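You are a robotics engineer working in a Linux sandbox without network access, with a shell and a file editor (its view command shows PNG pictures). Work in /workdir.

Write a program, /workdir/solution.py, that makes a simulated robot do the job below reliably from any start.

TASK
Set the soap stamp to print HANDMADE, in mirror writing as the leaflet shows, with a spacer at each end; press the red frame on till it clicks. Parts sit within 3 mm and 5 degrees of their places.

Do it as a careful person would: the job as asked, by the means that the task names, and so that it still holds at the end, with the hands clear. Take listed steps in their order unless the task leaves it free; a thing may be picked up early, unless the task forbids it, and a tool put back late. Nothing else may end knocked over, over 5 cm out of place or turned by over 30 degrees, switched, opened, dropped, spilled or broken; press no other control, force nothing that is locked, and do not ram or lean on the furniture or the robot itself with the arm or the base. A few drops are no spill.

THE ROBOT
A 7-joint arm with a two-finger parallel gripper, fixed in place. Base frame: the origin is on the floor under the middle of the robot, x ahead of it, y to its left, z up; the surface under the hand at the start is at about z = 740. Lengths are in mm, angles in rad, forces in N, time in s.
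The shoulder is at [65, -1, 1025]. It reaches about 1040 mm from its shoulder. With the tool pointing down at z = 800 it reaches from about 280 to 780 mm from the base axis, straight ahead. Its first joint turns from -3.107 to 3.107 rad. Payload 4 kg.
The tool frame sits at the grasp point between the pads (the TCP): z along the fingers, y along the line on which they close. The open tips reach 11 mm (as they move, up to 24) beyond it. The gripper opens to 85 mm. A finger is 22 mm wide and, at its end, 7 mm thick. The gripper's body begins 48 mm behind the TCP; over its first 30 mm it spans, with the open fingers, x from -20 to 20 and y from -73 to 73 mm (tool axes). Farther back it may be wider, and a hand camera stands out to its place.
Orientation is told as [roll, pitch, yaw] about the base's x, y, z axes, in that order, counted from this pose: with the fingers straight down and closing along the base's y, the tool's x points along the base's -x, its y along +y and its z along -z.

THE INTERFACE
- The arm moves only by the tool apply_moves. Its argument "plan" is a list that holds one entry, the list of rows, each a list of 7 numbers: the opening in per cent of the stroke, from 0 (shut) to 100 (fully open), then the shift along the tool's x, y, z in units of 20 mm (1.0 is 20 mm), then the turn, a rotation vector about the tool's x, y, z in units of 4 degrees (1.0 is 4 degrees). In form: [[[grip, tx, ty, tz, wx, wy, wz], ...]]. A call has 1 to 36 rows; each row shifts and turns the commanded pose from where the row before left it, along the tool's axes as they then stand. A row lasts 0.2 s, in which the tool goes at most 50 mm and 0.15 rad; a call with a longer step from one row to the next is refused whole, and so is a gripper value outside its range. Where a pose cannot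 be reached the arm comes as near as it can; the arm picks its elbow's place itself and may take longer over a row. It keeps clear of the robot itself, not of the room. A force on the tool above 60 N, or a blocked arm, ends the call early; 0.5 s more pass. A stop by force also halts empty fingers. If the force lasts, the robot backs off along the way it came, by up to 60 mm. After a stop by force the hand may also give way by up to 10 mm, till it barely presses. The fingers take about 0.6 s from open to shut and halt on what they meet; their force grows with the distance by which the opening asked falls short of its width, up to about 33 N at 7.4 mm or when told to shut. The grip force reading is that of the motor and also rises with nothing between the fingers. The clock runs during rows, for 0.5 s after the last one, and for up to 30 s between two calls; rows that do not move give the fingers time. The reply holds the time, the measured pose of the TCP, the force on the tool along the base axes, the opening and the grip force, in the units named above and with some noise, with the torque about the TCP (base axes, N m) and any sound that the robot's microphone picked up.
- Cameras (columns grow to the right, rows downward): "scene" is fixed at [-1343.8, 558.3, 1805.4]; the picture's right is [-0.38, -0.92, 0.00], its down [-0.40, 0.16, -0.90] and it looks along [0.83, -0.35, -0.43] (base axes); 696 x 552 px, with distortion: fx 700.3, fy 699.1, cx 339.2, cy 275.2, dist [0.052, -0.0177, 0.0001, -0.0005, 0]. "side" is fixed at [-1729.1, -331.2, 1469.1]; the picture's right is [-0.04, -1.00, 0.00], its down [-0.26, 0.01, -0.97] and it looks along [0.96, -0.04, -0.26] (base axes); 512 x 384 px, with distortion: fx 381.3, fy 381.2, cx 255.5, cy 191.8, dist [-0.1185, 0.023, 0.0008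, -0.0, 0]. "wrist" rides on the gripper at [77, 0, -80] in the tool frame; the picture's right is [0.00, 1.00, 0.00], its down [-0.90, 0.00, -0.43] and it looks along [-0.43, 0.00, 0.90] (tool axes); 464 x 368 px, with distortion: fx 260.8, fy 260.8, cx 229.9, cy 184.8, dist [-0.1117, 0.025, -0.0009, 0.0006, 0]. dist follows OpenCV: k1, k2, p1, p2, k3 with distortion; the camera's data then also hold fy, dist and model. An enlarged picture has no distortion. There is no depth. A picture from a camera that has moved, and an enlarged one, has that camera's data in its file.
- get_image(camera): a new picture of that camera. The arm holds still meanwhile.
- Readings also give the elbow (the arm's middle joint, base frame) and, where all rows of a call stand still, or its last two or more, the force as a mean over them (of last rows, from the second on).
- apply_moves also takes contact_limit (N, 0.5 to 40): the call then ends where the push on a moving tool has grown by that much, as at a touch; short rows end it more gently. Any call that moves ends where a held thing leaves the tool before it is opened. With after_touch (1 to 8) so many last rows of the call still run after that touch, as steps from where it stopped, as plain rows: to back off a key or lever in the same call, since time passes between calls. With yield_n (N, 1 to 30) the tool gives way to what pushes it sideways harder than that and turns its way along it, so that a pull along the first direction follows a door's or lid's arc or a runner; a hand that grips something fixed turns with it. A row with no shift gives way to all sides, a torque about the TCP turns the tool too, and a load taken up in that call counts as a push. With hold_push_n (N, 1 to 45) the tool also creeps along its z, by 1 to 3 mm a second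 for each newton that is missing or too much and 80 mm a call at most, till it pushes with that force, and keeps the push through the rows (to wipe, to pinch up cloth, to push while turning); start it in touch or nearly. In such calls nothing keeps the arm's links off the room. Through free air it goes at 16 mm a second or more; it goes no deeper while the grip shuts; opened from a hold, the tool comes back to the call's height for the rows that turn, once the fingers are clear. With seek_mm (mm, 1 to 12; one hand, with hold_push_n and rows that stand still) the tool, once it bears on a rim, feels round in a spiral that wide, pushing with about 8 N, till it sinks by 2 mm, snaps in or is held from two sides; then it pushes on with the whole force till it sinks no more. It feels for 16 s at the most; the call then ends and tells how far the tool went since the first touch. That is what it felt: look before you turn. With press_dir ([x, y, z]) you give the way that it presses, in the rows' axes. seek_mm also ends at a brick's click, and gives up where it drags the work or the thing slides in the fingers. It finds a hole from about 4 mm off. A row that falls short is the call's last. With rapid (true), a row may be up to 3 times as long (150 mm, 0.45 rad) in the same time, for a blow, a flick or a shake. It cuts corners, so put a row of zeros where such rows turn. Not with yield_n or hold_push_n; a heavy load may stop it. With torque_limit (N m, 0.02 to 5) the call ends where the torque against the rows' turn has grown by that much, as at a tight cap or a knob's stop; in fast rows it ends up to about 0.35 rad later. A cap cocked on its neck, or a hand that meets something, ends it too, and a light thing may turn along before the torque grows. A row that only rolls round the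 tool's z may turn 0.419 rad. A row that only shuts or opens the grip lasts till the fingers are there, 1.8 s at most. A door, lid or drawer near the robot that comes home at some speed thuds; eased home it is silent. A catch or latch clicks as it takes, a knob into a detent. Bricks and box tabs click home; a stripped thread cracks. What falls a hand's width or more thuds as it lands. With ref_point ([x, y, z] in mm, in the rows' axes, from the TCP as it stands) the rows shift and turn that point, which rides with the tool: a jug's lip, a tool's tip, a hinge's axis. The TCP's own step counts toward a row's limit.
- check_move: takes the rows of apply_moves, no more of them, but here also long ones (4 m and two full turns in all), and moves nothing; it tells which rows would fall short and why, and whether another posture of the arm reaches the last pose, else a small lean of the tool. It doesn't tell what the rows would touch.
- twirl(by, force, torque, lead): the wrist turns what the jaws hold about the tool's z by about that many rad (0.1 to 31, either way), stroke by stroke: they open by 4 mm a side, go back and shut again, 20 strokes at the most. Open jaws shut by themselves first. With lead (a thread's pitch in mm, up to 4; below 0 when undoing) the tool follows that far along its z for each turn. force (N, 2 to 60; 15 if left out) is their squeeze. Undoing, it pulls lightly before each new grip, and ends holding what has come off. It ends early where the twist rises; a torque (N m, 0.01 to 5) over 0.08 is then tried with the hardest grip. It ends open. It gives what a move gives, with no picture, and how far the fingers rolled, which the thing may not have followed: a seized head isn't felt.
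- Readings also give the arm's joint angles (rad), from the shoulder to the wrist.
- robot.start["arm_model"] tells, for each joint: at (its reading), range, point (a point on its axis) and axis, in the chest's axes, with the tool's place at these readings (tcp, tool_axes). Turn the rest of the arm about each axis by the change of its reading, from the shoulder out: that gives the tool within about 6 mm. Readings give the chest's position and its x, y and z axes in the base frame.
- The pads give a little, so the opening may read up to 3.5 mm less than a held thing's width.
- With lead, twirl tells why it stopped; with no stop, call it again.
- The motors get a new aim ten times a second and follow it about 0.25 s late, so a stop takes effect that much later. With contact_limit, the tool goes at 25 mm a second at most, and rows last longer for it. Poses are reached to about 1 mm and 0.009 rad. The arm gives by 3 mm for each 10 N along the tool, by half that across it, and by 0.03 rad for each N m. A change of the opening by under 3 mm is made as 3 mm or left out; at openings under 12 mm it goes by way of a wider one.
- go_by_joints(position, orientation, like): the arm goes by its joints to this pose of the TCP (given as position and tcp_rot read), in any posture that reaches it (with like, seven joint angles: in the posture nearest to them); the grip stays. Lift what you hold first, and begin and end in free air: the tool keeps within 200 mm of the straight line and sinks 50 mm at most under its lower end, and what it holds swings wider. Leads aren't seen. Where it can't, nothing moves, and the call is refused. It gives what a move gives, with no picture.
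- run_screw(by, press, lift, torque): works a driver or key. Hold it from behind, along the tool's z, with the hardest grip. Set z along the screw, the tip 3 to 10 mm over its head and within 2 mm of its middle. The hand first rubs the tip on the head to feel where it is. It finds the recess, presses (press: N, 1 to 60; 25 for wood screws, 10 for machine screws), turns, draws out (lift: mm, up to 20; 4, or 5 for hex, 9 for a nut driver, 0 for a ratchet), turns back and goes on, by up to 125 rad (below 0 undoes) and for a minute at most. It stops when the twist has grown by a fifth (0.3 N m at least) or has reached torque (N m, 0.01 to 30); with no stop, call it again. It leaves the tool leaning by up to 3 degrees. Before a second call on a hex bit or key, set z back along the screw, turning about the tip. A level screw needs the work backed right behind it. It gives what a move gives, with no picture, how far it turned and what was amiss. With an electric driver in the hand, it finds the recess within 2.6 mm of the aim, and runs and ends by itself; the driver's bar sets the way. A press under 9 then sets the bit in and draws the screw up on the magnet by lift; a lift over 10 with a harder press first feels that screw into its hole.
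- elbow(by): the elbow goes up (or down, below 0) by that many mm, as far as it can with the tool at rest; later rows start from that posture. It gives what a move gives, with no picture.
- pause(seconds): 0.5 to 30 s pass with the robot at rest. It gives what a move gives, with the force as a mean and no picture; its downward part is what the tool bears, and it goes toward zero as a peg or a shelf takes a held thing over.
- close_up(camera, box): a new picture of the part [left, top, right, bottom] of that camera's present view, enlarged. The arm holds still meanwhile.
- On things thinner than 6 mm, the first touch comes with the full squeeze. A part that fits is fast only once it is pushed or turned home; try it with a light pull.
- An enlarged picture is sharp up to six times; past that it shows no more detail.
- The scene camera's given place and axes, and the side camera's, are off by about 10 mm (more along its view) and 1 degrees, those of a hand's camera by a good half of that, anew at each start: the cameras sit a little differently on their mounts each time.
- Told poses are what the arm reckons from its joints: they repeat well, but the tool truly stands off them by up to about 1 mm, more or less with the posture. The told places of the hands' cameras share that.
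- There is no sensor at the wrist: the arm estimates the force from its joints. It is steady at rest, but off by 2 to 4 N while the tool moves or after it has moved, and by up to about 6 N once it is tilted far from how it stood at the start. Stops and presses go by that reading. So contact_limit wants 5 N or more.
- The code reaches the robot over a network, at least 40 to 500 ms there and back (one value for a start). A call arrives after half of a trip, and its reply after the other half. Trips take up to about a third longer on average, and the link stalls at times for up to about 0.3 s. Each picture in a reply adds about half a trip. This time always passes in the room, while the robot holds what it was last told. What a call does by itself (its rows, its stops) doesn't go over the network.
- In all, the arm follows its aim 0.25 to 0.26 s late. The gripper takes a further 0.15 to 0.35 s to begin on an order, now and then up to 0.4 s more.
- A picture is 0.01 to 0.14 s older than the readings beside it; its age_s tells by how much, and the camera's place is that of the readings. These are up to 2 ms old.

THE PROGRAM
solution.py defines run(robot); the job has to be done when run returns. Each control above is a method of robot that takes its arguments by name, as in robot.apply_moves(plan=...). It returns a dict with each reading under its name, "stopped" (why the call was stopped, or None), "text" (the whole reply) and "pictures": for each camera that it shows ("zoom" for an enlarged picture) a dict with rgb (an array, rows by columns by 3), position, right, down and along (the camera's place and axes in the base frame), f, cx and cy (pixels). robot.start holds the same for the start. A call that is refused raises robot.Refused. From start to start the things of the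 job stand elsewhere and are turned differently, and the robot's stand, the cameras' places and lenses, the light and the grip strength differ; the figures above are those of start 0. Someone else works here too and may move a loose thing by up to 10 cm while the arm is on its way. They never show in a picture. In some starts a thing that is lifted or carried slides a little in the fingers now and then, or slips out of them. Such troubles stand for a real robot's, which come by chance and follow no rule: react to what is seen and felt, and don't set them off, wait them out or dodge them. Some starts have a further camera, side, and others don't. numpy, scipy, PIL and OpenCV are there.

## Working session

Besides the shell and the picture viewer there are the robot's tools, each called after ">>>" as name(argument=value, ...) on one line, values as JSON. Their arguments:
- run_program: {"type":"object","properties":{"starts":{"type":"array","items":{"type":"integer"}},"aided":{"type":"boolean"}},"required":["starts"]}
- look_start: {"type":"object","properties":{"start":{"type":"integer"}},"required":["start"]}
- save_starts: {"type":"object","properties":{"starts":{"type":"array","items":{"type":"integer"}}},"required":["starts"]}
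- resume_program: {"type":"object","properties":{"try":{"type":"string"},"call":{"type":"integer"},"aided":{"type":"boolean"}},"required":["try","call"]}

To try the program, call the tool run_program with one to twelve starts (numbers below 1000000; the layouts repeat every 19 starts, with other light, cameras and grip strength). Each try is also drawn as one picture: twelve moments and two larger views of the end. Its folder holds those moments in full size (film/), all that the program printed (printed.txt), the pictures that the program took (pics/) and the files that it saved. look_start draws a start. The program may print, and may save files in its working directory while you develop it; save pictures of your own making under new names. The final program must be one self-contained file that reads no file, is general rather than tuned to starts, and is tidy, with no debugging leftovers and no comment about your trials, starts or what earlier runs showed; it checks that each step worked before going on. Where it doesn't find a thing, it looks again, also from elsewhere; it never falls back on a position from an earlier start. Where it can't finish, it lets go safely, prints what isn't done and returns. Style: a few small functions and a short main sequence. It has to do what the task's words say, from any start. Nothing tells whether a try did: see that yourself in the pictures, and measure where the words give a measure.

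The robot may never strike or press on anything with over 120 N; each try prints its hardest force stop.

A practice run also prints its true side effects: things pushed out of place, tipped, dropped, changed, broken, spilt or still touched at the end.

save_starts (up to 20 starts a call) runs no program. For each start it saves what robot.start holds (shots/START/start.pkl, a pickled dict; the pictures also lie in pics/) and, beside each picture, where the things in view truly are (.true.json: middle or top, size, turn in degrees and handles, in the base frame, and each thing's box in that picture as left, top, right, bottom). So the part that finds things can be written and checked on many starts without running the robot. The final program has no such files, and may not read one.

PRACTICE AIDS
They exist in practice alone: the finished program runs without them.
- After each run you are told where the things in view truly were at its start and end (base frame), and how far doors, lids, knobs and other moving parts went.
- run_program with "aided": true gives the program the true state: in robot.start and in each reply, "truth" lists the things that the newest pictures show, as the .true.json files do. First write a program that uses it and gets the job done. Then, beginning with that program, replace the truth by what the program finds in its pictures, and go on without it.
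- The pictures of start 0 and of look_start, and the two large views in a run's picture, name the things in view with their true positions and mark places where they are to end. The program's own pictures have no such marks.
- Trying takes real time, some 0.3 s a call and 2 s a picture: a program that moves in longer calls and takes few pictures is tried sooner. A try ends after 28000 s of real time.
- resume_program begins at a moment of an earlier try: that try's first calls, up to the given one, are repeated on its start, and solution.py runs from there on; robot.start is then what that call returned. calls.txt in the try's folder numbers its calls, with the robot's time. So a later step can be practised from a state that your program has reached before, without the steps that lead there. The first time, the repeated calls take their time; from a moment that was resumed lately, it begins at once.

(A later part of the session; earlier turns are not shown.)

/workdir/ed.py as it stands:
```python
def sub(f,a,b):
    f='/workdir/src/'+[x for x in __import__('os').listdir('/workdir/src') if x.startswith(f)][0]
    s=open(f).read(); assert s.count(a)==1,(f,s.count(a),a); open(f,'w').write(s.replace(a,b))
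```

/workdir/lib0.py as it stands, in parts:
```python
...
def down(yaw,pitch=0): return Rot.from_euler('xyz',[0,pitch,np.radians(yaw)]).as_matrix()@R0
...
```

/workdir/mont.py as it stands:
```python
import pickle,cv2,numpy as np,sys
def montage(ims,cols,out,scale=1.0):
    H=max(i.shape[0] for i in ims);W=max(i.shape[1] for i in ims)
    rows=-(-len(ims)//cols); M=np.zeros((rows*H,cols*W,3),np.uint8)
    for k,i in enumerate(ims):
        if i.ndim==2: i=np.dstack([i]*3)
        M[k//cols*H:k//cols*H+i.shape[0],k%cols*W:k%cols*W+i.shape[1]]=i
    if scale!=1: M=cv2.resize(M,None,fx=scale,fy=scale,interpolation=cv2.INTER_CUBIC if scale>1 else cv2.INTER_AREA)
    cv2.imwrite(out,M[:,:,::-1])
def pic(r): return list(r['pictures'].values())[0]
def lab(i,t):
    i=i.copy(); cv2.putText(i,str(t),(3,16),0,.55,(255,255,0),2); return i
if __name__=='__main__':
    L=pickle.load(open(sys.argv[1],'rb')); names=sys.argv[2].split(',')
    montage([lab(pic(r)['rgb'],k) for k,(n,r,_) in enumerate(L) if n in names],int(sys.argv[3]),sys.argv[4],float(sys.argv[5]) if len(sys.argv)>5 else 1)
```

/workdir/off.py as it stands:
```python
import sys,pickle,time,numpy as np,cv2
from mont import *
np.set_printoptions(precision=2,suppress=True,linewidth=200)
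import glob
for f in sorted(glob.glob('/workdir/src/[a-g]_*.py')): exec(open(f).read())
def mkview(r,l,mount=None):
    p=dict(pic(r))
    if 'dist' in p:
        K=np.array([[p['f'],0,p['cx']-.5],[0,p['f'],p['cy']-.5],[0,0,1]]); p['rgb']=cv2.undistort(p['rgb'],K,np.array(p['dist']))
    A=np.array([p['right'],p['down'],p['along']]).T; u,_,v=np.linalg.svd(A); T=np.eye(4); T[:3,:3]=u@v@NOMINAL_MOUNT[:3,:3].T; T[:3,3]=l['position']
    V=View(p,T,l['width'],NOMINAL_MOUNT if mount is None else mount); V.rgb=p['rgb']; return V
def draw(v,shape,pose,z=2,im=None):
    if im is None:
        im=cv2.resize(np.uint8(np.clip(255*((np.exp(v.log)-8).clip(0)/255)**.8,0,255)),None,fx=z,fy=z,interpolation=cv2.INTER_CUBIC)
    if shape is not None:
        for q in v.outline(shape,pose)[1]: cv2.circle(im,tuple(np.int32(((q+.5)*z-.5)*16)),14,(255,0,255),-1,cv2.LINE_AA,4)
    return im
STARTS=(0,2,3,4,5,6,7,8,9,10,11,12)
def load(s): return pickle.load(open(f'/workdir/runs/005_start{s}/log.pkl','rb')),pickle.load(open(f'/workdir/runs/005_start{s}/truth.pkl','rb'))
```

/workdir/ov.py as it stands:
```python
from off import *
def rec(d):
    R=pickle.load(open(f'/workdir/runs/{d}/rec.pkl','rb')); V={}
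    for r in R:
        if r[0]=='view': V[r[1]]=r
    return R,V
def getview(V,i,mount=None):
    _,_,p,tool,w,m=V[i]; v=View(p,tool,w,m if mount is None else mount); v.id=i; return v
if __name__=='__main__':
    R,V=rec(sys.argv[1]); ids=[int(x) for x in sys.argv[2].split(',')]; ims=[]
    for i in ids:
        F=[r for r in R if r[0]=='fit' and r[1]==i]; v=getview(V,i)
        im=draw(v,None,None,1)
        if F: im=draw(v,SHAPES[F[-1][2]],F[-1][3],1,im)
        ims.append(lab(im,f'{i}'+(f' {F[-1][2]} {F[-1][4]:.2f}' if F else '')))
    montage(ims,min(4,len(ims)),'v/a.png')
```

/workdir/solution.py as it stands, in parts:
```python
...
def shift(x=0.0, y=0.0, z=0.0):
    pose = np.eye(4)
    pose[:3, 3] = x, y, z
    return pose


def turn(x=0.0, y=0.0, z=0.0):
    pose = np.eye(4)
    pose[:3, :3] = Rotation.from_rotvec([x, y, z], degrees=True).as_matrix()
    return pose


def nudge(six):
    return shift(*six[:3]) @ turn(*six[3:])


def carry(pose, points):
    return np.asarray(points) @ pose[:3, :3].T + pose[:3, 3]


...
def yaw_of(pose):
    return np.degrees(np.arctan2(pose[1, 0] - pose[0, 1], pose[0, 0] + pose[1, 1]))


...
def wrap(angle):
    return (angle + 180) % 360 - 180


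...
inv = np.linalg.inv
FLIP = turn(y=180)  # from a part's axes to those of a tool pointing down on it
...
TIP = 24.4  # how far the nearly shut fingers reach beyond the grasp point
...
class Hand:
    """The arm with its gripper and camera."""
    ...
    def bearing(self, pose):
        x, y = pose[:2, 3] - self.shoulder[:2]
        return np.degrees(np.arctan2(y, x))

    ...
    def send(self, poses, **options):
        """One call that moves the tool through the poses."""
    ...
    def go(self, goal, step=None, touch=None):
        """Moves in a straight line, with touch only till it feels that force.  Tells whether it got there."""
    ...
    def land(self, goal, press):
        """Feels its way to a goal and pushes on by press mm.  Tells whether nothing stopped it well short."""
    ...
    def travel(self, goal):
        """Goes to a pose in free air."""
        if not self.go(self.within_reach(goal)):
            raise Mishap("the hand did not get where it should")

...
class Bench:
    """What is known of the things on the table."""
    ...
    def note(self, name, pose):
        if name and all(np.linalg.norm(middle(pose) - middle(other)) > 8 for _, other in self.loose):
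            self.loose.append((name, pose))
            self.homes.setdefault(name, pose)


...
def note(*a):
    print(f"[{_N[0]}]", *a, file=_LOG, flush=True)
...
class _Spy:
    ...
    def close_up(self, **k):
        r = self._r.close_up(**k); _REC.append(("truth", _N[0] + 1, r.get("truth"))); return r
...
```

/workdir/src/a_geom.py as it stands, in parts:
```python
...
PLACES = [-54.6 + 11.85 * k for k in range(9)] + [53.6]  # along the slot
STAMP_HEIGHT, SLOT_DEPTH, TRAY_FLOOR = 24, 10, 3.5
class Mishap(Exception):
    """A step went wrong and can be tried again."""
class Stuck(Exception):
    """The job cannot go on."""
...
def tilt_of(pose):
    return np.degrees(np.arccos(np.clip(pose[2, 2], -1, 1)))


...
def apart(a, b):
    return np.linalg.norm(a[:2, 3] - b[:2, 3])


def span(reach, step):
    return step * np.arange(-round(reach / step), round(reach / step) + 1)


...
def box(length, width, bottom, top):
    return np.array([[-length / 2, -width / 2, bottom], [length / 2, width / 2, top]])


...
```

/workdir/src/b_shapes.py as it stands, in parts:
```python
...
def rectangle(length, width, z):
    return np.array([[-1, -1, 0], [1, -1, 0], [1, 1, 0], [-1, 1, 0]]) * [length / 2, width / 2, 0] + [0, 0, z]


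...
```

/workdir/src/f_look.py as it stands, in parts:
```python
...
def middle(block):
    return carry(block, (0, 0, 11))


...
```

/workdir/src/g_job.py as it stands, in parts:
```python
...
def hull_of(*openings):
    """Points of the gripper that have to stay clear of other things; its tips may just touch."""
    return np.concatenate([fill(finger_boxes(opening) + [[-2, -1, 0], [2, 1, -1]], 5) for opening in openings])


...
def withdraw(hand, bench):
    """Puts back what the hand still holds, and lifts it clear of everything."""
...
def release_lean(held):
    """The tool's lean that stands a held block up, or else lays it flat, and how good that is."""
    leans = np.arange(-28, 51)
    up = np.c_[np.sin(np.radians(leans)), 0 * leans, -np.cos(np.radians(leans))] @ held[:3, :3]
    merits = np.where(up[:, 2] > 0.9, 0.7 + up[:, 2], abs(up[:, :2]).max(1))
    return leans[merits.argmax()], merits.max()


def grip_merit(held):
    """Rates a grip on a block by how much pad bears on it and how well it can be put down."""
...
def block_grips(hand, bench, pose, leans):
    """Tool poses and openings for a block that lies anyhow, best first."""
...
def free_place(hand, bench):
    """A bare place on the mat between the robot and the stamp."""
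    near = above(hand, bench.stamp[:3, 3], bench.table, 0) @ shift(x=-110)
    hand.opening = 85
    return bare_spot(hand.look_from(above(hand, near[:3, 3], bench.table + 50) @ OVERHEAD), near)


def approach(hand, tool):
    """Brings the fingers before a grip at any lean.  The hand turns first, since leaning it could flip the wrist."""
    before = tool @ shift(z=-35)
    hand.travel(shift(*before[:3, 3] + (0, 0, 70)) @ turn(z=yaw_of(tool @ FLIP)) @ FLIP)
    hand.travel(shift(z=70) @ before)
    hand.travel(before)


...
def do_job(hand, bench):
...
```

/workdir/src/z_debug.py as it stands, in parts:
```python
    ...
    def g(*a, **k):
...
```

View /workdir/v/a.png

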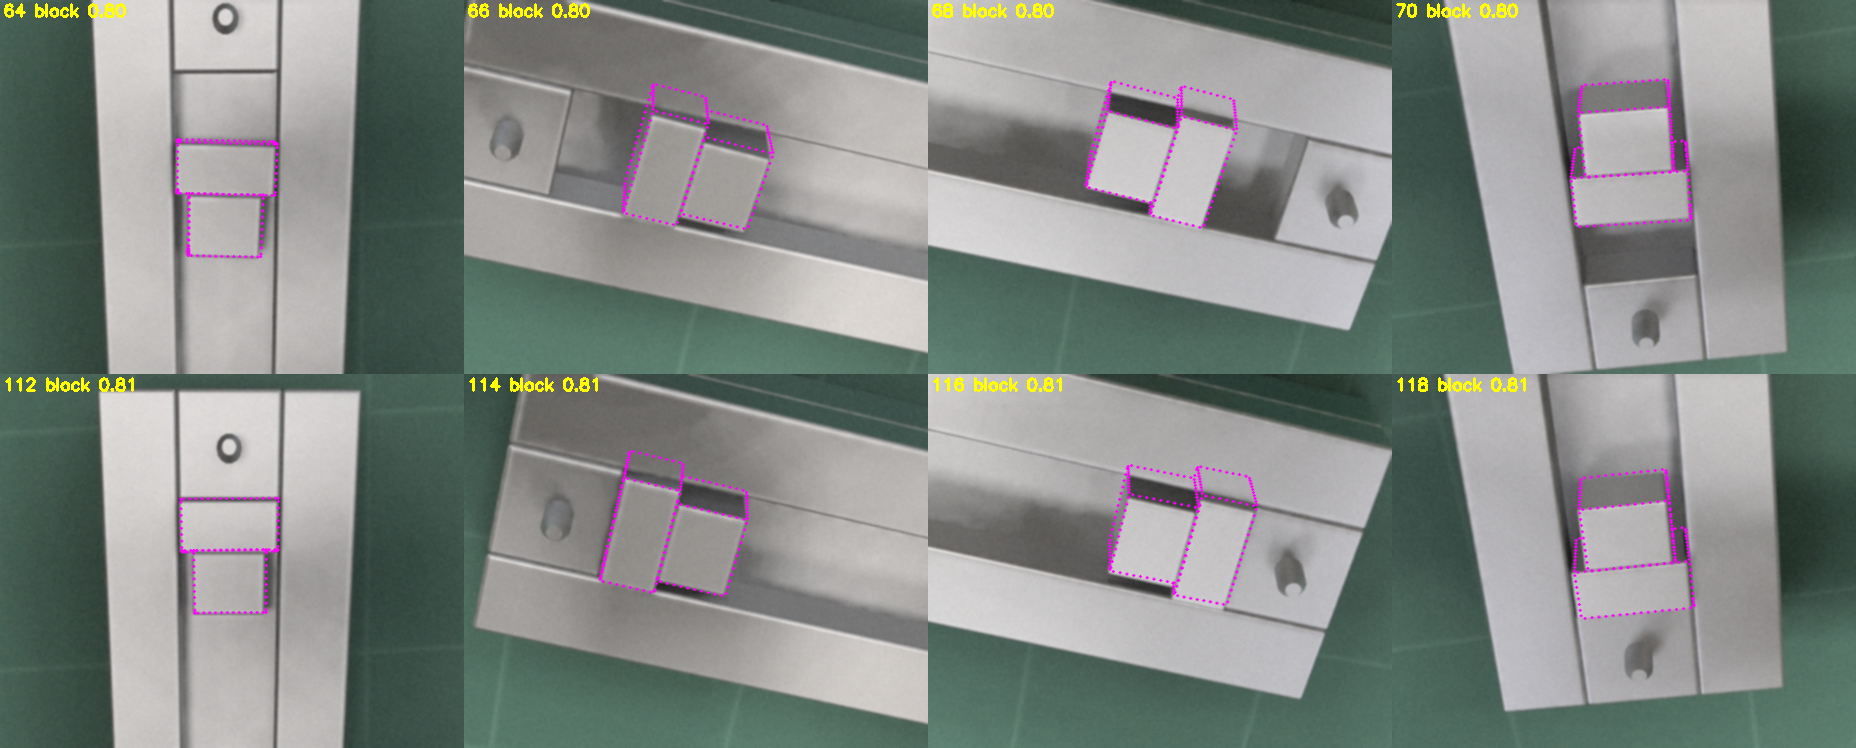

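```bash
cd /workdir && python3 - <<'EOF'
import pickle,numpy as np
R=pickle.load(open('/workdir/runs/014_start14/rec.pkl','rb'))
for r in R:
    if r[0]=='move' and r[1] in (105,):
        print(r[1],r[6]['text'])
EOF
grep -a -A6 "> take" runs/014_start14/dbg.txt | grep -a "move\|take" | sed 's/ q \[.*//; s/  */ /g' | cut -c1-170 | sed -n 8,64p
```

```text
105 time: 208.0
position: [405.4, 506.0, 793.9]
tcp_rot: [-0.005, 0.014, -2.415]
wrist_force: [2.3, -5.1, 12.1]
mean force: [1.84, -5.11, 9.9]
wrist_torque: [0.2, -0.01, 0.12]
width: 0.0
gripper_force: 28.4
joint angles: [1.21, 0.986, 0.513, 1.196, -0.489, 1.065, 0.065]
elbow: [190.1, 327.9, 1255.0]
joints allow a turn about the tool's z of: [3.491, -3.84]
chest position: [0.0, -0.1, 1024.6]
chest axes: [[1.0, 0.0, 0.0001], [0.0, 1.0, 0.0003], [-0.0001, -0.0003, 1.0]]
[77] > take [386.24 491.69 786.06 74.76 163.32 1.29] [ -0. 11. 28.4 70.08 -68.02 68.02] 9 real 192
[78] move 7 7 [386.5 491.2 800.5] miss [-0.48 0.08 -0.44 -0.13 0.23 0.09] F [1.0, -2.1, 0.1] w 32.8 t 142.8
[79] move 13 7 [386.6 490.9 786.4] miss [-0.83 -0.24 -0.34 -0.13 0.23 -0.03] F [2.1, -2.9, 2.9] w 32.8 t 146.1
[80] move 4 [385.5 492. 787.2] miss [ 0.72 -0.34 -1.14 -0.13 0.29 -0.02] F [0.5, -1.8, 2.2] w 32.8 t 147.8
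[81] move 3 [386.6 492.3 789. ] miss [ 0.23 0.71 -2.92 -0.18 -0.12 0.14] F [-0.5, -2.5, 4.7] w 0.0 t 149.8
[82] move 3 [386.7 492.3 789.1] miss [ 0.16 0.79 -3.02 -0.13 -0.12 0.14] F [-0.4, -1.6, -1.2] w 32.8 t 152.0
[83] move 6 [386.1 491.6 818.1] miss [ 0.03 0.34 -0.03 -0.13 -0.12 0.14] F [1.3, -4.4, -1.5] w 32.8 t 154.1
[101] > take [ 402.26 505.45 785.99 -168. -64.32 0.06] [ 2.99 -0. 28.74 0. -91.79 -0. ] 9 real 265
[102] move 7 7 [401.8 505.6 799.8] miss [-0.26 -0.44 0.19 0.29 0.12 0.09] F [-0.5, -2.5, 0.1] w 27.2 t 201.0
[103] move 13 7 [402.3 506.3 787.2] miss [ 0.6 -0.61 -1.21 0.17 0.06 0.21] F [1.3, -3.3, 4.0] w 27.2 t 204.4
[104] move 4 [402.3 506.1 787.2] miss [ 0.46 -0.46 -1.21 0.17 0.06 0.21] F [2.0, -3.8, 4.0] w 27.2 t 206.0
[105] move 3 [405.4 506. 793.9] miss [ 2.71 1.67 -7.91 0.17 0.8 0.26] F [2.3, -5.1, 12.1] w 0.0 t 208.0
[106] move 3 [405.3 506.2 793.3] miss [ 2.76 1.46 -7.31 0.17 0.92 0.26] F [1.7, -3.0, 1.8] w 26.8 t 210.3
[107] move 5 [402.4 505.6 818.1] miss [ 0.21 -0.08 -0.11 0.29 0.11 -0.19] F [3.0, -3.0, -0.8] w 26.8 t 212.1
[125] > take [ 395.85 502.84 786.43 -71.79 -164.11 3.04] [ -0. 11. 29.4 69.41 -69.09 69.09] 9 real 327
[126] move 7 7 [396. 503.2 800.4] miss [ 0.12 -0.15 0.03 -0. -0. -0.04] F [2.6, -2.7, 0.2] w 32.8 t 257.1
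[127] move 13 7 [395.9 503.4 794.5] miss [ 0.38 0.12 -8.08 -0.12 -0. -0.04] F [1.6, -2.1, 2.4] w 32.5 t 259.7
[127] MISHAP take something is in the fingers' way [395.9 503.4 794.5]
[128] move 9 [396.1 503. 882.6] miss [-0.43 -0.14 -0.3 -0.12 0.11 -0.05] F [0.5, -2.9, 0.4] w 32.5 t 262.3
[145] > take [401.06 507.54 786.48 167.88 64.1 0.18] [ 3. 0. 28.49 -0. -90.47 0. ] 9 real 388
[146] move 7 7 [401.2 507.7 799.9] miss [ 0.2 0.04 0.58 -0.08 -0.17 0.11] F [0.6, -4.5, 1.3] w 26.5 t 308.7
[147] move 13 7 [400.6 508. 787.4] miss [-0.04 -0.64 -0.93 0.04 -0.12 0.11] F [1.7, -4.2, 4.2] w 26.5 t 312.2
[148] move 4 [400.5 507.9 787.4] miss [-0.18 -0.63 -0.93 0.04 -0.12 0.11] F [1.7, -4.3, 3.3] w 26.5 t 313.8
[149] move 3 [402.6 507.2 789. ] miss [ 0.92 1.3 -2.51 -0.08 -0. 0.11] F [1.3, -5.0, 7.4] w 0.0 t 315.8
[150] move 3 [402.2 507.3 789. ] miss [ 0.69 0.96 -2.52 -0.08 -0.23 -0.01] F [0.5, -3.6, 0.9] w 26.8 t 318.1
[151] move 5 [400.5 507.7 817.6] miss [-0.31 -0.31 0.88 -0.08 -0.11 -0.01] F [3.8, -3.9, 0.7] w 26.8 t 319.9
[174] > take [ 390.85 511.87 786.56 -73.93 -163.87 0.79] [ 0. 11. 29.4 69.7 -68.62 68.62] 9 real 467
[175] move 7 7 [391. 511.6 800.4] miss [-0.28 -0.18 0.16 0.02 0. 0.36] F [-4.4, -4.9, 1.4] w 32.8 t 375.9
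[176] move 13 7 [391.7 512.4 794. ] miss [-0.16 0.92 -7.45 -0.15 0.12 0.31] F [-0.3, -3.5, 0.6] w 32.8 t 379.2
[176] MISHAP take something is in the fingers' way [391.7 512.4 794. ]
[177] move 9 [390.5 512. 881.4] miss [ 0.49 -1.16 0.91 -0.04 0.12 0.31] F [0.2, -2.7, -2.2] w 32.8 t 381.8
[194] > take [389.22 513.32 787.34 163.85 -74.09 -0.13] [ 2. -11. 29.4 -68.79 -70.04 -70.04] 9 real 521
[195] move 7 7 [389.2 512.7 801.9] miss [ 0.41 0.48 -0.56 -0.09 0.11 -0.04] F [0.3, -3.2, 1.8] w 32.8 t 428.9
[196] move 13 7 [390.4 514.1 793.6] miss [ 0.19 -1.38 -6.26 0.48 0.11 -0.04] F [0.1, -2.9, 2.1] w 32.8 t 432.4
[197] move 4 [391.5 515.1 793. ] miss [ 0.17 -2.87 -5.67 1.23 -0. -0.04] F [1.7, -1.6, 9.7] w 33.2 t 434.0
[198] move 3 [389.8 513.4 789.1] miss [ 0.32 -0.49 -1.76 0.48 -0. -0.04] F [0.1, -3.5, 4.1] w 0.0 t 436.0
[199] move 3 [389. 512.9 788.4] miss [ 0.17 0.44 -1.05 0.31 0. -0.1 ] F [-1.8, -4.4, -1.3] w 32.8 t 438.2
[200] move 5 [389. 513. 819.2] miss [ 0.09 0.48 0.14 0.48 -0. -0.04] F [-0.7, -2.4, -0.4] w 32.8 t 440.0
[220] > take [ 397.42 501.46 786.28 -76.08 -162.87 0.78] [ 12. 11. 28.4 69.21 -69.39 69.39] 9 real 584
[221] move 7 7 [397.7 501.9 800. ] miss [ 0.21 0.34 0.28 -0.03 -0. -0.17] F [0.7, -3.9, 2.5] w 33.2 t 486.8
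[222] move 13 7 [398.5 501.3 786.9] miss [-0.82 0.72 -0.62 -0.14 -0.11 -0. ] F [1.3, -5.0, 3.4] w 33.2 t 490.2
[223] move 4 [398.5 501.4 786.9] miss [-0.74 0.79 -0.62 -0.14 -0.11 -0. ] F [1.3, -5.8, 3.5] w 33.2 t 491.8
[224] move 3 [395.8 504.6 789. ] miss [ 3.45 0.75 -2.72 -0.32 0.29 -0.18] F [-1.5, -2.3, 6.7] w 0.0 t 493.7
[225] move 3 [395.7 504.2 789. ] miss [ 3.21 0.42 -2.72 -0.32 0.29 -0.18] F [1.5, -3.4, 0.1] w 32.8 t 496.0
[226] move 6 [398. 501.7 818.2] miss [-0.19 0.3 0.08 -0.32 -0.17 -0.17] F [0.2, -3.3, 1.2] w 32.8 t 498.1
[246] > take [ 403.51 506.67 786.07 -74.99 -163.31 1.02] [ 12. 11. 27.4 69.08 -69.6 69.6 ] 9 real 646
[247] move 7 7 [403.9 507.2 799.7] miss [ 0.12 0.44 0.37 0.09 -0.11 0.01] F [1.7, -2.7, 0.6] w 33.2 t 546.1
[248] move 13 7 [403.5 507.1 793.5] miss [ 0.33 0.18 -7.43 -0.37 0.11 -0.11] F [1.5, -3.4, 3.2] w 33.2 t 549.1
[248] MISHAP take something is in the fingers' way [403.5 507.1 793.5]
[249] move 9 [403.8 506.9 882.3] miss [-0.35 0.1 -0. 0.14 0.11 -0.17] F [0.0, -0.9, 0.1] w 33.2 t 551.7
[266] > take [392.34 520.3 787.04 162.69 -74.49 -0.76] [ 6. -11. 29.4 -69.03 -69.67 -69.67] 9 real 700
[267] move 7 7 [391.9 520.3 800.1] miss [-0.32 0.59 0.95 0.08 0. -0.18] F [0.8, -4.1, 1.3] w 32.8 t 601.0
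[268] move 13 7 [392.7 521.1 794.2] miss [-0.37 -0.65 -7.18 0.08 -0.11 -0.3 ] F [-0.7, -3.8, 0.2] w 32.8 t 604.1
[268] MISHAP take something is in the fingers' way [392.7 521.1 794.2]
[269] move 9 [393. 520.1 881.9] miss [ 0.95 0.42 0.41 0.08 -0.11 -0.3 ] F [1.8, -2.6, -0.1] w 32.8 t 606.7
[270] move 2 [392.9 520.2 882. ] miss [ 0.53 0.3 0.31 0.07 -0.09 -0.25] F [1.8, -2.6, -0.1] w 32.8 t 608.0
```

```bash
cd /workdir && ls runs | tr '\n' ' '; echo; for d in runs/00[6-9]* runs/01*; do [ -f $d/dbg.txt ] && { n=$(grep -ac "> take" $d/dbg.txt); echo "$d takes $n"; grep -a -B3 "held thing left" $d/dbg.txt | grep -a "held thing left" | sed "s/miss \[[^]]*\]//; s/ q \[.*EXTRA/ EXTRA/; s/  */ /g" | cut -c1-130; }; done; grep -a -A4 "> take" runs/012_start3/dbg.txt | grep -ao "move 3 .* w [0-9.]*" | grep -o "w [0-9.]*$" | tr '\n' ' '
```

```text
002_start1 003_start1 004_start1 005_start0 005_start10 005_start11 005_start12 005_start2 005_start3 005_start4 005_start5 005_start6 005_start7 005_start8 005_start9 006_start1 007_start0 007_start2 007_start3 007_start4 008_start2 009_start10 009_start11 009_start13 009_start5 009_start6 009_start7 009_start8 009_start9 010_start10 011_start10 012_start11 012_start3 012_start5 012_start9 013_start0 013_start2 013_start4 013_start6 014_start0 014_start14 014_start2 014_start7 
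runs/006_start1 takes 0
[161] move 9 [626.1 178.3 822.8] F [0.8, -0.2, 1.3] w 0.0 t 211.1 q3,7 -0.314 1.719 EXTRA stopped in row 5: the held thing left th
runs/007_start0 takes 0
runs/007_start2 takes 0
[144] move 4 [723.8 188.9 822.2] F [1.8, 0.1, -0.6] w 0.0 t 250.4 q3,7 0.218 2.154 EXTRA stopped in row 4: the held thing left the
runs/007_start3 takes 0
[78] move 4 [641.1 207.6 822.5] F [0.4, -2.2, 1.3] w 0.0 t 115.8 q3,7 -0.04 1.995 EXTRA stopped in row 4: the held thing left the 
[251] move 9 [530.2 430.5 812.9] F [-0.5, -0.1, 1.3] w 0.0 t 381.4 q3,7 -0.03 1.339 EXTRA stopped in row 9: the held thing left th
runs/007_start4 takes 0
runs/008_start2 takes 0
runs/009_start10 takes 0
runs/009_start11 takes 0
[78] move 4 [665.6 237.7 821.9] F [-1.2, 1.3, -0.5] w 0.0 t 109.7 q3,7 -0.925 1.607 EXTRA stopped in row 4: the held thing left th
[113] move 13 [521.3 433.3 822. ] F [-0.7, 0.6, -0.2] w 0.0 t 162.7 q3,7 -0.923 1.346 EXTRA stopped in row 13: the held thing left
runs/009_start13 takes 0
runs/009_start5 takes 0
[129] move 4 [649.5 199.3 821.7] F [-0.1, 1.2, -0.6] w 0.0 t 185.8 q3,7 -0.941 1.527 EXTRA stopped in row 4: the held thing left t
runs/009_start6 takes 0
[68] move 11 [534.7 330.7 821.9] F [0.5, 0.2, 0.4] w 0.0 t 86.4 q3,7 0.398 1.546 EXTRA stopped in row 5: the held thing left the t
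runs/009_start7 takes 0
runs/009_start8 takes 0
runs/009_start9 takes 0
runs/010_start10 takes 1
runs/011_start10 takes 11
runs/012_start11 takes 12
runs/012_start3 takes 11
[372] move 11 40 [514.9 424.8 802.9] F [0.5, -0.2, 0.5] w 23.7 t 581.2 EXTRA ['stopped in row 7: the held thing left the tool; the
runs/012_start5 takes 12
[161] move 4 [648.9 199.9 821.6] F [-0.7, 0.9, -0.2] w 0.0 t 236.6 EXTRA ['stopped in row 4: the held thing left the tool; the com
[398] move 10 40 [542.5 349.1 798. ] F [-1.5, -0.1, 0.7] w 23.1 t 607.1 EXTRA ['stopped in row 1: the held thing left the tool; th
runs/012_start9 takes 13
runs/013_start0 takes 21
[563] move 7 [389.1 411.8 839.8] F [-0.3, 1.1, 0.3] w 0.0 t 1079.0 EXTRA ['stopped in row 3: the held thing left the tool; the com
runs/013_start2 takes 2
[79] move 7 [516.3 435.6 841.9] F [0.6, 0.4, 1.2] w 0.0 t 137.4 EXTRA ['stopped in row 3: the held thing left the tool; the comman
runs/013_start4 takes 33
runs/013_start6 takes 22
[196] move 3 [456.3 438.5 826.1] F [2.0, 1.8, -0.3] w 0.0 t 362.9 EXTRA ['stopped in row 3: the held thing left the tool; the comm
[323] move 10 [419.2 358.3 826.7] F [1.4, 2.1, 0.0] w 0.0 t 605.7 EXTRA ['stopped in row 4: the held thing left the tool; the comm
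[576] move 2 [439.3 405.3 811.9] F [0.4, 2.2, 3.9] w 0.0 t 1016.8 EXTRA ['stopped in row 2: the held thing left the tool; the comm
runs/014_start0 takes 8
runs/014_start14 takes 10
runs/014_start2 takes 9
[53] move 12 [515.9 434.8 821.4] F [0.9, -0.8, -0.5] w 0.0 t 94.3 EXTRA ['stopped in row 12: the held thing left the tool; the com
runs/014_start7 takes 7
w 15.2 w 14.8 w 15.2 w 14.8 w 14.8 w 14.8 w 15.2 w 14.8 w 14.8 w 14.8 w 40.0 
```

```bash
cd /workdir && sed -n 60,82p runs/014_start14/calls.txt | cut -c1-140
```

```text
60 103.4 s apply_moves
61 105.0 s apply_moves
62 105.3 s close_up
63 106.9 s apply_moves
64 107.2 s close_up
65 110.3 s apply_moves
66 110.6 s close_up
67 116.4 s apply_moves
68 116.7 s close_up
69 119.7 s apply_moves
70 120.0 s close_up
71 131.6 s apply_moves
72 131.9 s close_up
73 134.0 s apply_moves
74 134.3 s close_up
75 137.9 s apply_moves
76 139.2 s apply_moves
77 140.6 s apply_moves
78 142.8 s apply_moves
79 146.1 s apply_moves
80 147.8 s apply_moves
81 149.8 s apply_moves
82 152.0 s apply_moves
```

```bash
cd /workdir && cat > exp.py <<'EOF'
# exp.py RUN N bodyfile : solution.py = src + restore state at record N + body
import sys,pickle,glob,base64
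from ov import *
d,n,body=sys.argv[1],int(sys.argv[2]),sys.argv[3]
R,V=rec(d); st=[r for r in R if r[0]=='state' and r[1]<=n][-1]
pics=[r for r in R if r[0]=='pictures']
pics=[np.float16(p) for p in pics[0][2]][:st[2]['count']+1] if pics and len(sys.argv)>4 else []
v=next(iter(V.values()))
first=pickle.load(open('/workdir/shots/%s/start.pkl'%d.split('start')[1],'rb'))
keep={k:first[k] for k in ('arm_model','chest position','position','tcp_rot','joint angles')}
w=first['pictures']['wrist']; keep['pictures']={'wrist':dict(f=w['f'],cx=w['cx'],cy=w['cy'],rgb=np.zeros(w['rgb'].shape[:2]+(0,)))}
blob=base64.b64encode(pickle.dumps((st[2],st[3],keep,pics))).decode()
src=''.join(open(f).read() for f in sorted(glob.glob('/workdir/src/[a-z]_*.py')))
src+='''
import base64 as _b64
def _restore(robot):
    b,h,keep,pics=_pk.loads(_b64.b64decode("%s"))
    now=robot.start; spy=_Spy(robot); spy.start=keep
    hand,bench=Hand(spy),Bench(); vars(bench).update(b); bench.pictures=[np.float32(p) for p in pics]
    vars(hand).update(h); hand.reading=robot.pause(seconds=0.5); hand.aim=hand.pose; hand.opening=hand.reading["width"]
    _S.update(hand=hand,bench=bench); return hand,bench
def tr(hand,what="spacer"):
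    r=hand.robot.close_up(camera="wrist",box=[0,0,464,368]); return [(t["centre"],t["tilt"]) for t in r["truth"] if what in t["name"]]
def run(robot):
    try: body(*_restore(robot))
    except Exception: note(_tb.format_exc()); print(_tb.format_exc()[-600:])
    finally: note("END"); _pk.dump(_REC, open("rec.pkl", "wb"))
''' % blob + open(body).read()
open('solution.py','w').write(src); print(st[1],st[2]['count'],[n for n,_ in st[2]['loose']])
EOF
cat > b1.py <<'EOF'
def body(hand,bench):
    pose=_pk.loads(_pk.dumps(bench.loose[-1][1])) if bench.loose[-1][0]=="block" else nudge(np.array([394.91,499.17,757.84,104.43,40.63,-103.94]))
    along=carry(inv(bench.stamp),carry(pose,(0,0,5)))[0]
    tool=bench.stamp@shift(along,0,TIP)@FLIP
    if wrap(yaw_of(tool@FLIP)-hand.bearing(tool))>90 : tool=tool@turn(z=180)
    for hover,ask in ((0.4,18),(0.4,16),(0.4,0),(-0.3,18)):
        hand.opening=25; hand.travel(shift(z=60)@tool); hand.travel(shift(z=20)@tool); hand.land(tool,3)
        z=hand.pose[2,3]; f=hand.reading["wrist_force"]
        t=shift(z=z+hover-tool[2,3])@tool; hand.send([t]*3); z1=hand.pose[2,3]
        hand.opening=ask; hand.send([t]*3); w=hand.reading["width"]; z2=hand.pose[2,3]; g=hand.reading["gripper_force"]
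        hand.go(shift(z=15)@t,step=3); print(hover,ask,z,f,z1,z2,w,g,hand.reading["width"],tr(hand))
        hand.go(shift(z=0.5)@t,step=3); hand.opening=25; hand.send([hand.aim]*3); hand.go(shift(z=40)@t,step=8)
EOF
ls shots | tr '\n' ' '; python3 exp.py 014_start14 72 b1.py
```

```text
0 1 10 11 12 13 14 15 16 17 18 2 3 4 5 6 7 8 9 72 0 ['N', 'M', 'T', 'L', 'spacer']
```

>>> resume_program(try="014_start14", call=72, aided=true)

```text
start 14: the program ran to its end; ended at 216 s after 49 calls; force stops 0; side effects: none; picture: runs/015_start14/film.png
truly, at the start (base frame, mm): steel stamp block middle [417.0, 472.0, 755.0], turned -134.0 degrees; letter e block middle [564.0, 283.0, 756.0], turned -45.0 degrees; letter d block middle [526.0, 244.0, 756.0], turned -45.0 degrees; letter a block middle [585.0, 185.0, 756.0], turned -45.0 degrees; letter m block middle [505.0, 342.0, 756.0], turned -45.0 degrees; letter d block middle [623.0, 223.0, 756.0], turned -45.0 degrees; letter n block middle [466.0, 304.0, 756.0], turned -45.0 degrees; letter a block middle [594.0, 253.0, 756.0], turned -45.0 degrees; letter h block middle [555.0, 215.0, 756.0], turned -45.0 degrees; blank spacer middle [188.0, 652.0, 755.0], turned -59.0 degrees; blank spacer middle [219.0, 601.0, 755.0], turned -59.0 degrees; red keeper frame middle [251.0, 655.0, 749.0], turned -59.0 degrees; frame tray middle [229.0, 642.0, 745.0], turned -59.0 degrees; washcloth middle [41.0, 772.0, 761.0], its own corners [[114.0, 765.0, 743.0], [9.0, 746.0, 743.0], [-89.0, 804.0, 749.0], [127.0, 864.0, 745.0]], 40% lying open
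truly, at the end (base frame, mm): steel stamp block middle [358.0, 469.0, 755.0], turned -137.0 degrees; letter e block middle [564.0, 283.0, 756.0], turned -45.0 degrees; letter d block middle [526.0, 244.0, 756.0], turned -45.0 degrees; letter a block middle [585.0, 185.0, 756.0], turned -45.0 degrees; letter m block middle [505.0, 342.0, 756.0], turned -45.0 degrees; letter d block middle [623.0, 223.0, 756.0], turned -45.0 degrees; letter n block middle [466.0, 304.0, 756.0], turned -45.0 degrees; letter a block middle [594.0, 253.0, 756.0], turned -45.0 degrees; letter h block middle [555.0, 215.0, 756.0], turned -45.0 degrees; blank spacer middle [188.0, 652.0, 755.0], turned -59.0 degrees; blank spacer middle [386.0, 495.0, 760.0], turned -137.0 degrees; red keeper frame middle [251.0, 655.0, 749.0], turned -59.0 degrees; frame tray middle [229.0, 642.0, 745.0], turned -59.0 degrees; letter t block middle [496.0, 274.0, 756.0], turned -45.0 degrees; leaflet middle [631.0, 637.0, 873.0], turned -30.0 degrees; type tray middle [545.0, 263.0, 745.0], turned -45.0 degrees
0.4 18 787.4 [-1.1, -5.5, 9.1] 787.5 789.2 17.5 0.4 17.5 [([188.0, 652.0, 755.0], 0), ([386.0, 492.0, 760.0], 90)]
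0.4 16 787.3 [0.1, -5.0, 8.5] 787.3 789.3 15.5 0.4 15.5 [([188.0, 652.0, 755.0], 0), ([387.0, 493.0, 760.0], 90)]
0.4 0 787.3 [-0.6, -6.1, 9.2] 787.4 789.3 0.0 30.1 0.0 [([188.0, 652.0, 755.0], 0), ([385.0, 495.0, 760.0], 90)]
-0.3 18 787.1 [-1.4, -4.0, 8.3] 787.2 789.1 17.2 0.1 16.8 [([188.0, 652.0, 755.0], 0), ([386.0, 494.0, 760.0], 90)]
```

```bash
cd /workdir && cat > b1.py <<'EOF'
def body(hand,bench):
    pose=nudge(np.array([394.91,499.17,757.84,104.43,40.63,-103.94]))
    along=carry(inv(bench.stamp),carry(pose,(0,0,11)))[0]
    for lean,dip in ((25,6),(15,4),(40,8)):
        base=bench.stamp@shift(along,0,0)@turn(z=90)@FLIP
        if wrap(yaw_of(base@FLIP)-hand.bearing(base))>0 : base=base@turn(z=180)
        tool=base@turn(y=lean)
        corners=carry(tool,np.array([[-11,0,TIP],[11,0,TIP]])); low=corners[corners[:,2].argmin()]
        c=carry(inv(bench.stamp),low); side=np.sign(carry(inv(bench.stamp),corners[corners[:,2].argmax()])[1]-c[1])
        want=np.array([along,-side*(10.3-dip*np.tan(np.radians(lean))-1.2),-dip])
        tool=shift(*carry(bench.stamp,want)-low)@tool
        hand.opening=27; hand.travel(shift(z=70)@base@shift(z=-TIP)); hand.travel(shift(z=30)@tool); ok=hand.land(tool,0)
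        z=hand.pose[2,3]-tool[2,3]; f=hand.reading["wrist_force"]
        hand.opening=0; hand.send([hand.aim]*3); w=hand.reading["width"]; z2=hand.pose[2,3]-tool[2,3]
        hand.go(shift(z=15)@tool,step=3); print(lean,dip,ok,z,f,z2,w,hand.reading["width"],tr(hand))
        hand.go(shift(z=0.5)@tool,step=3); hand.opening=27; hand.send([hand.aim]*3); hand.go(shift(z=40)@tool,step=8)
    along=carry(inv(bench.stamp),carry(pose,(0,0,5)))[0]
    tool=bench.stamp@shift(along,0,TIP)@FLIP
    if wrap(yaw_of(tool@FLIP)-hand.bearing(tool))>90 : tool=tool@turn(z=180)
    for hover,ask in ((0.9,18),(1.3,18)):
        hand.opening=25; hand.travel(shift(z=60)@tool); hand.travel(shift(z=20)@tool); hand.land(tool,3)
        z=hand.pose[2,3]; f=hand.reading["wrist_force"]
        t=shift(z=z+hover-tool[2,3])@tool; hand.send([t]*3); z1=hand.pose[2,3];f1=hand.reading["wrist_force"]
        hand.opening=ask; hand.send([t]*3); w=hand.reading["width"]; z2=hand.pose[2,3]; g=hand.reading["gripper_force"]
        hand.go(shift(z=15)@t,step=3); print(hover,ask,z,f,z1,f1,z2,w,g,hand.reading["width"],tr(hand))
        hand.go(shift(z=0.5)@t,step=3); hand.opening=25; hand.send([hand.aim]*3); hand.go(shift(z=40)@t,step=8)
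EOF
python3 exp.py 014_start14 72 b1.py
```

```text
72 0 ['N', 'M', 'T', 'L', 'spacer']
```

>>> resume_program(try="014_start14", call=72, aided=true)

```text
start 14: the program ran to its end; ended at 240 s after 58 calls; force stops 0; side effects: none; picture: runs/016_start14/film.png
truly, at the start (base frame, mm): steel stamp block middle [417.0, 472.0, 755.0], turned -134.0 degrees; letter e block middle [564.0, 283.0, 756.0], turned -45.0 degrees; letter d block middle [526.0, 244.0, 756.0], turned -45.0 degrees; letter a block middle [585.0, 185.0, 756.0], turned -45.0 degrees; letter m block middle [505.0, 342.0, 756.0], turned -45.0 degrees; letter d block middle [623.0, 223.0, 756.0], turned -45.0 degrees; letter n block middle [466.0, 304.0, 756.0], turned -45.0 degrees; letter a block middle [594.0, 253.0, 756.0], turned -45.0 degrees; letter h block middle [555.0, 215.0, 756.0], turned -45.0 degrees; blank spacer middle [188.0, 652.0, 755.0], turned -59.0 degrees; blank spacer middle [219.0, 601.0, 755.0], turned -59.0 degrees; red keeper frame middle [251.0, 655.0, 749.0], turned -59.0 degrees; frame tray middle [229.0, 642.0, 745.0], turned -59.0 degrees; washcloth middle [41.0, 772.0, 761.0], its own corners [[114.0, 765.0, 743.0], [9.0, 746.0, 743.0], [-89.0, 804.0, 749.0], [127.0, 864.0, 745.0]], 40% lying open
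truly, at the end (base frame, mm): steel stamp block middle [359.0, 467.0, 755.0], turned -138.0 degrees; letter e block middle [564.0, 283.0, 756.0], turned -45.0 degrees; letter d block middle [526.0, 244.0, 756.0], turned -45.0 degrees; letter a block middle [585.0, 185.0, 756.0], turned -45.0 degrees; letter m block middle [505.0, 342.0, 756.0], turned -45.0 degrees; letter d block middle [623.0, 223.0, 756.0], turned -45.0 degrees; letter n block middle [466.0, 304.0, 756.0], turned -45.0 degrees; letter a block middle [594.0, 253.0, 756.0], turned -45.0 degrees; letter h block middle [555.0, 215.0, 756.0], turned -45.0 degrees; blank spacer middle [188.0, 652.0, 755.0], turned -59.0 degrees; blank spacer middle [386.0, 492.0, 760.0], turned -138.0 degrees; red keeper frame middle [251.0, 655.0, 749.0], turned -59.0 degrees; frame tray middle [229.0, 642.0, 745.0], turned -59.0 degrees; letter l block middle [534.0, 312.0, 756.0], turned -45.0 degrees; letter t block middle [496.0, 274.0, 756.0], turned -45.0 degrees; leaflet middle [631.0, 637.0, 873.0], turned -30.0 degrees
25 6 True -0.46271088284197504 [0.2, -2.7, 2.1] -0.3627108828419523 21.5 21.5 [([188.0, 652.0, 755.0], 0), ([386.0, 493.0, 775.0], 90)]
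15 4 True 0.2844003424189623 [0.3, -1.7, 1.4] 0.384400342418985 21.5 21.5 [([188.0, 652.0, 755.0], 0), ([386.0, 492.0, 775.0], 90)]
40 8 True 1.237851881344909 [-0.4, -3.7, 5.4] 0.8378518813449318 21.5 21.5 [([188.0, 652.0, 755.0], 0), ([386.0, 492.0, 774.0], 90)]
0.9 18 787.2 [1.0, -4.1, 7.9] 787.3 [2.4, -1.9, 1.5] 789.2 18.5 0.4 18.5 [([188.0, 652.0, 755.0], 0), ([387.0, 492.0, 760.0], 90)]
1.3 18 787.5 [-0.7, -5.2, 10.9] 788.2 [-0.2, -3.5, 2.4] 789.3 18.5 0.6 18.5 [([188.0, 652.0, 755.0], 0), ([386.0, 492.0, 760.0], 90)]
```

```bash
cd /workdir && cat > e1.py <<'EOF'
from ed import sub
sub('b', '''               *(box(19.4, 52, -SLOT_DEPTH - 1, 0) + (x, 0, 0) for x in (-70.3, 70.3))]''',
'''               *(box(19.4, 52, -SLOT_DEPTH - 1, 0) + (x, 0, 0) for x in (-70.3, 70.3)),
               *(box(6, 6, 0, 7) + (x, 0, 0) for x in (-70, 70))]''')
sub('g', '''(abs(x) < 10.5) & (z < TIP - 0.5)
''', '''(abs(x) < 10.5) & (z < TIP - 2.5)
''')
sub('g', '''    """Rates a grip on a block by how much pad bears on it and how well it can be put down."""''',
 '''    """Rates a grip on a block by how much pad bears on it, short of the very tips, and how well it can be put down."""''')
sub('g', '''        crosswise = abs(np.cos(np.radians(yaw_of(base @ FLIP) - hand.bearing(base)))) < 0.5
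        hull, solids = hull_of(width, opening), bench.solids(pose)
        for lean, aside, depth in product(leans if crosswise else (0,), span(12, 2), span(12, 1)):
''', '''        outward = abs(np.cos(np.radians(yaw_of(base @ FLIP) - hand.bearing(base))))
        hull, solids = hull_of(width, opening), bench.solids(pose)
        for lean, aside, depth in product([lean for lean in leans if lean * outward < 26], span(12, 2), span(12, 1)):
''')
sub('g', '''def stand_up(hand, bench, pose):
    """Brings a block that lies badly or is hemmed in to a bare place, and stands it up there."""
    place = free_place(hand, bench)
    for _ in range(5):
        grips = block_grips(hand, bench, pose, (0, 25, 52) if apart(pose, place) < 40 else (0,))
        if not grips:
            raise Mishap("a block lies where it cannot be gripped")
''', '''def make_room(hand, bench, pose):
    """Drags a block that lies flat in the slot to where the fingers can dip in, or shortens the row beside it."""
    along, aside, height = carry(inv(bench.stamp), middle(pose))
    if abs(along) > 55 or abs(aside) > 5 or height > -2:
        raise Mishap("a block lies where it cannot be gripped")
    if bench.count > 4:
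        bench.count, bench.pictures = bench.count - 1, bench.pictures[:bench.count]
        stand_up(hand, bench, bench.stamp @ shift(PLACES[bench.count], 0, -SLOT_DEPTH))
        return
    way = 30 - along
    tool, hand.opening = bench.stamp @ shift(along + 3 * np.sign(way), 0, 1.8 + TIP) @ FLIP, 0
    approach(hand, tool)
    if hand.land(tool, 2):
        hand.go(shift(*way * bench.stamp[:3, 0]) @ hand.aim, step=2)
    withdraw(hand, bench)


def stand_up(hand, bench, pose):
    """Brings a block that lies badly or is hemmed in to a bare place, and stands it up there."""
    place = free_place(hand, bench)
    for _ in range(5):
        leans = (0, 25, 52) if apart(pose, place) < 40 else (0,)
        grips = block_grips(hand, bench, pose, leans) or block_grips(hand, bench, pose, (25,))
        if not grips:
            make_room(hand, bench, pose)
            return
''')
sub('z', '"do_job set_block', '"make_room do_job set_block')
EOF
python3 e1.py; cat > p9.py <<'EOF'
from off import *
class H:
    shoulder=np.array([65,-1,1025]); bearing=Hand.bearing
b=Bench(); b.stamp=shift(359,467,764)@turn(z=-138+180)
def show(name,pose,leans):
    t=time.time(); g=block_grips(H(),b,pose,leans)
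    if not g: print(name,leans,'none %.1fs'%(time.time()-t)); return
    for tool,op in g[:1]:
        held=inv(tool)@pose; l,m=release_lean(held)
        print(name,leans,len(g),'op',op,'tilt %.0f'%(180-tilt_of(tool)),'merit %.2f'%grip_merit(held),'rel',l,'%.2f'%m,'lowest %.1f'%carry(inv(b.stamp)@tool,rectangle(22,22,TIP))[:,2].min(),'%.1fs'%(time.time()-t))
for count,along,dz in ((0,30,0),(0,30,0.8),(0,30,-0.8),(4,30,0),(4,33,0),(4,27,0),(5,32,0),(0,49,0),(0,-49,0),(2,-25,0)):
    b.count=count
    for sg in (90,-90):
        pose=b.stamp@shift(along,0,-4.1+dz)@turn(y=sg)@shift(z=-11)
        for leans in ((0,),(25,)): show(f'slot {count} {along} {dz}',pose,leans)
b.count=0
for nm,att,h in (('flat',turn(y=90),5.9),('edge',turn(x=101),9),('upside',turn(x=180),10.5)):
    for yaw in (0,30,60,90):
        pose=shift(280,340,740+h)@turn(z=58+yaw)@att@shift(z=-11); show(f'{nm} {yaw}',pose,(0,25,52))
EOF
python3 p9.py
```

```text
slot 0 30 0 (0,) none 1.1s
slot 0 30 0 (25,) 44 op 33 tilt 25 merit 2.00 rel 25 1.00 lowest -8.9 0.7s
slot 0 30 0 (0,) none 1.1s
slot 0 30 0 (25,) 44 op 33 tilt 25 merit 2.00 rel 25 1.00 lowest -8.9 0.7s
slot 0 30 0.8 (0,) 16 op 33 tilt 0 merit 1.38 rel 0 1.00 lowest -0.3 1.1s
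slot 0 30 0.8 (25,) 48 op 33 tilt 25 merit 2.00 rel 25 1.00 lowest -8.1 0.7s
slot 0 30 0.8 (0,) 16 op 33 tilt 0 merit 1.38 rel 0 1.00 lowest -0.3 1.1s
slot 0 30 0.8 (25,) 48 op 33 tilt 25 merit 2.00 rel 25 1.00 lowest -8.1 0.7s
slot 0 30 -0.8 (0,) none 1.1s
slot 0 30 -0.8 (25,) 32 op 33 tilt 25 merit 2.00 rel 25 1.00 lowest -7.9 0.7s
slot 0 30 -0.8 (0,) none 1.1s
slot 0 30 -0.8 (25,) 32 op 33 tilt 25 merit 2.00 rel 25 1.00 lowest -7.9 0.8s
slot 4 30 0 (0,) none 1.6s
slot 4 30 0 (25,) 44 op 33 tilt 25 merit 2.00 rel 25 1.00 lowest -8.9 0.8s
slot 4 30 0 (0,) none 1.5s
slot 4 30 0 (25,) 44 op 33 tilt 25 merit 2.00 rel 25 1.00 lowest -8.9 0.8s
slot 4 33 0 (0,) none 1.5s
slot 4 33 0 (25,) 42 op 33 tilt 25 merit 2.00 rel 25 1.00 lowest -8.9 0.8s
slot 4 33 0 (0,) none 1.5s
slot 4 33 0 (25,) 42 op 33 tilt 25 merit 2.00 rel 25 1.00 lowest -8.9 0.8s
slot 4 27 0 (0,) none 1.7s
slot 4 27 0 (25,) 44 op 33 tilt 25 merit 2.00 rel 25 1.00 lowest -8.9 0.8s
slot 4 27 0 (0,) none 1.5s
slot 4 27 0 (25,) 44 op 33 tilt 25 merit 2.00 rel 25 1.00 lowest -8.9 0.8s
slot 5 32 0 (0,) none 1.6s
slot 5 32 0 (25,) none 0.9s
slot 5 32 0 (0,) none 1.6s
slot 5 32 0 (25,) none 0.9s
slot 0 49 0 (0,) none 1.2s
slot 0 49 0 (25,) none 1.0s
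slot 0 49 0 (0,) none 1.3s
slot 0 49 0 (25,) none 0.7s
slot 0 -49 0 (0,) none 1.2s
slot 0 -49 0 (25,) none 0.7s
slot 0 -49 0 (0,) none 1.2s
slot 0 -49 0 (25,) none 0.7s
slot 2 -25 0 (0,) none 1.4s
slot 2 -25 0 (25,) none 0.8s
slot 2 -25 0 (0,) none 1.4s
slot 2 -25 0 (25,) none 0.8s
flat 0 (0, 25, 52) 634 op 27 tilt 0 merit 2.00 rel 0 1.00 lowest -20.1 1.0s
flat 30 (0, 25, 52) 571 op 27 tilt 0 merit 2.00 rel 0 1.00 lowest -20.1 1.8s
flat 60 (0, 25, 52) 610 op 27 tilt 52 merit 2.38 rel -28 1.68 lowest -21.2 2.1s
flat 90 (0, 25, 52) 610 op 27 tilt 52 merit 2.38 rel -28 1.68 lowest -21.2 2.1s
edge 0 (0, 25, 52) 1204 op 20 tilt 52 merit 2.63 rel -28 1.63 lowest -21.8 3.3s
edge 30 (0, 25, 52) 1029 op 20 tilt 0 merit 2.00 rel -11 1.00 lowest -11.0 2.7s
edge 60 (0, 25, 52) 1053 op 20 tilt 0 merit 2.00 rel -11 1.00 lowest -11.0 3.0s
edge 90 (0, 25, 52) 1085 op 20 tilt 0 merit 2.00 rel -11 1.00 lowest -11.0 1.1s
upside 0 (0, 25, 52) 1308 op 20 tilt 52 merit 1.98 rel -28 0.98 lowest -19.1 3.4s
upside 30 (0, 25, 52) 1144 op 20 tilt 0 merit 1.77 rel 50 0.77 lowest -7.5 2.9s
upside 60 (0, 25, 52) 1226 op 20 tilt 0 merit 1.77 rel 50 0.77 lowest -7.5 3.3s
upside 90 (0, 25, 52) 1226 op 20 tilt 0 merit 1.77 rel 50 0.77 lowest -7.5 3.3s
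```

```bash
cd /workdir && cat > e1.py <<'EOF'
from ed import sub
sub('g', '''def make_room(hand, bench, pose):
    """Drags a block that lies flat in the slot to where the fingers can dip in, or shortens the row beside it."""
    along, aside, height = carry(inv(bench.stamp), middle(pose))
    if abs(along) > 55 or abs(aside) > 5 or height > -2:
        raise Mishap("a block lies where it cannot be gripped")
    if bench.count > 4:
''', '''def sunk(bench, pose):
    """Whether a block lies flat in the slot, where only the corners of leaning fingers reach it."""
    along, aside, height = carry(inv(bench.stamp), middle(pose))
    return abs(along) < 55 and abs(aside) < 5 and height < -2.6


def make_room(hand, bench, pose):
    """Drags a sunk block to where the fingers can dip in on both sides, shortening the row first if need be."""
    if bench.count > 4:
''')
sub('g', '''    way = 30 - along
''', '''    along = carry(inv(bench.stamp), middle(pose))[0]
    way = 30 - along
''')
sub('g', '''        leans = (0, 25, 52) if apart(pose, place) < 40 else (0,)
        grips = block_grips(hand, bench, pose, leans) or block_grips(hand, bench, pose, (25,))
        if not grips:
            make_room(hand, bench, pose)
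            return
''', '''        leans = (25,) if sunk(bench, pose) else (0, 25, 52) if apart(pose, place) < 40 else (0, 25)
        grips = block_grips(hand, bench, pose, leans)
        if not grips and sunk(bench, pose):
            return make_room(hand, bench, pose)
        if not grips:
            raise Mishap("a block lies where it cannot be gripped")
''')
EOF
python3 e1.py; cat > b2.py <<'EOF'
def body(hand,bench):
    g=globals(); g["calibrate"]=lambda *a:None; r0=review; stop=bench.count+1; n=[0]
    def rv(h,b):
        r0(h,b); n[0]+=1
        if b.count>=stop or n[0]>8: raise Stuck("enough")
    g["review"]=rv
    try: do_job(hand,bench)
    except Stuck as e: print(e,bench.count)
EOF
python3 exp.py 014_start14 96 b2.py pics
```

```text
96 0 ['N', 'M', 'T', 'L', 'spacer']
```

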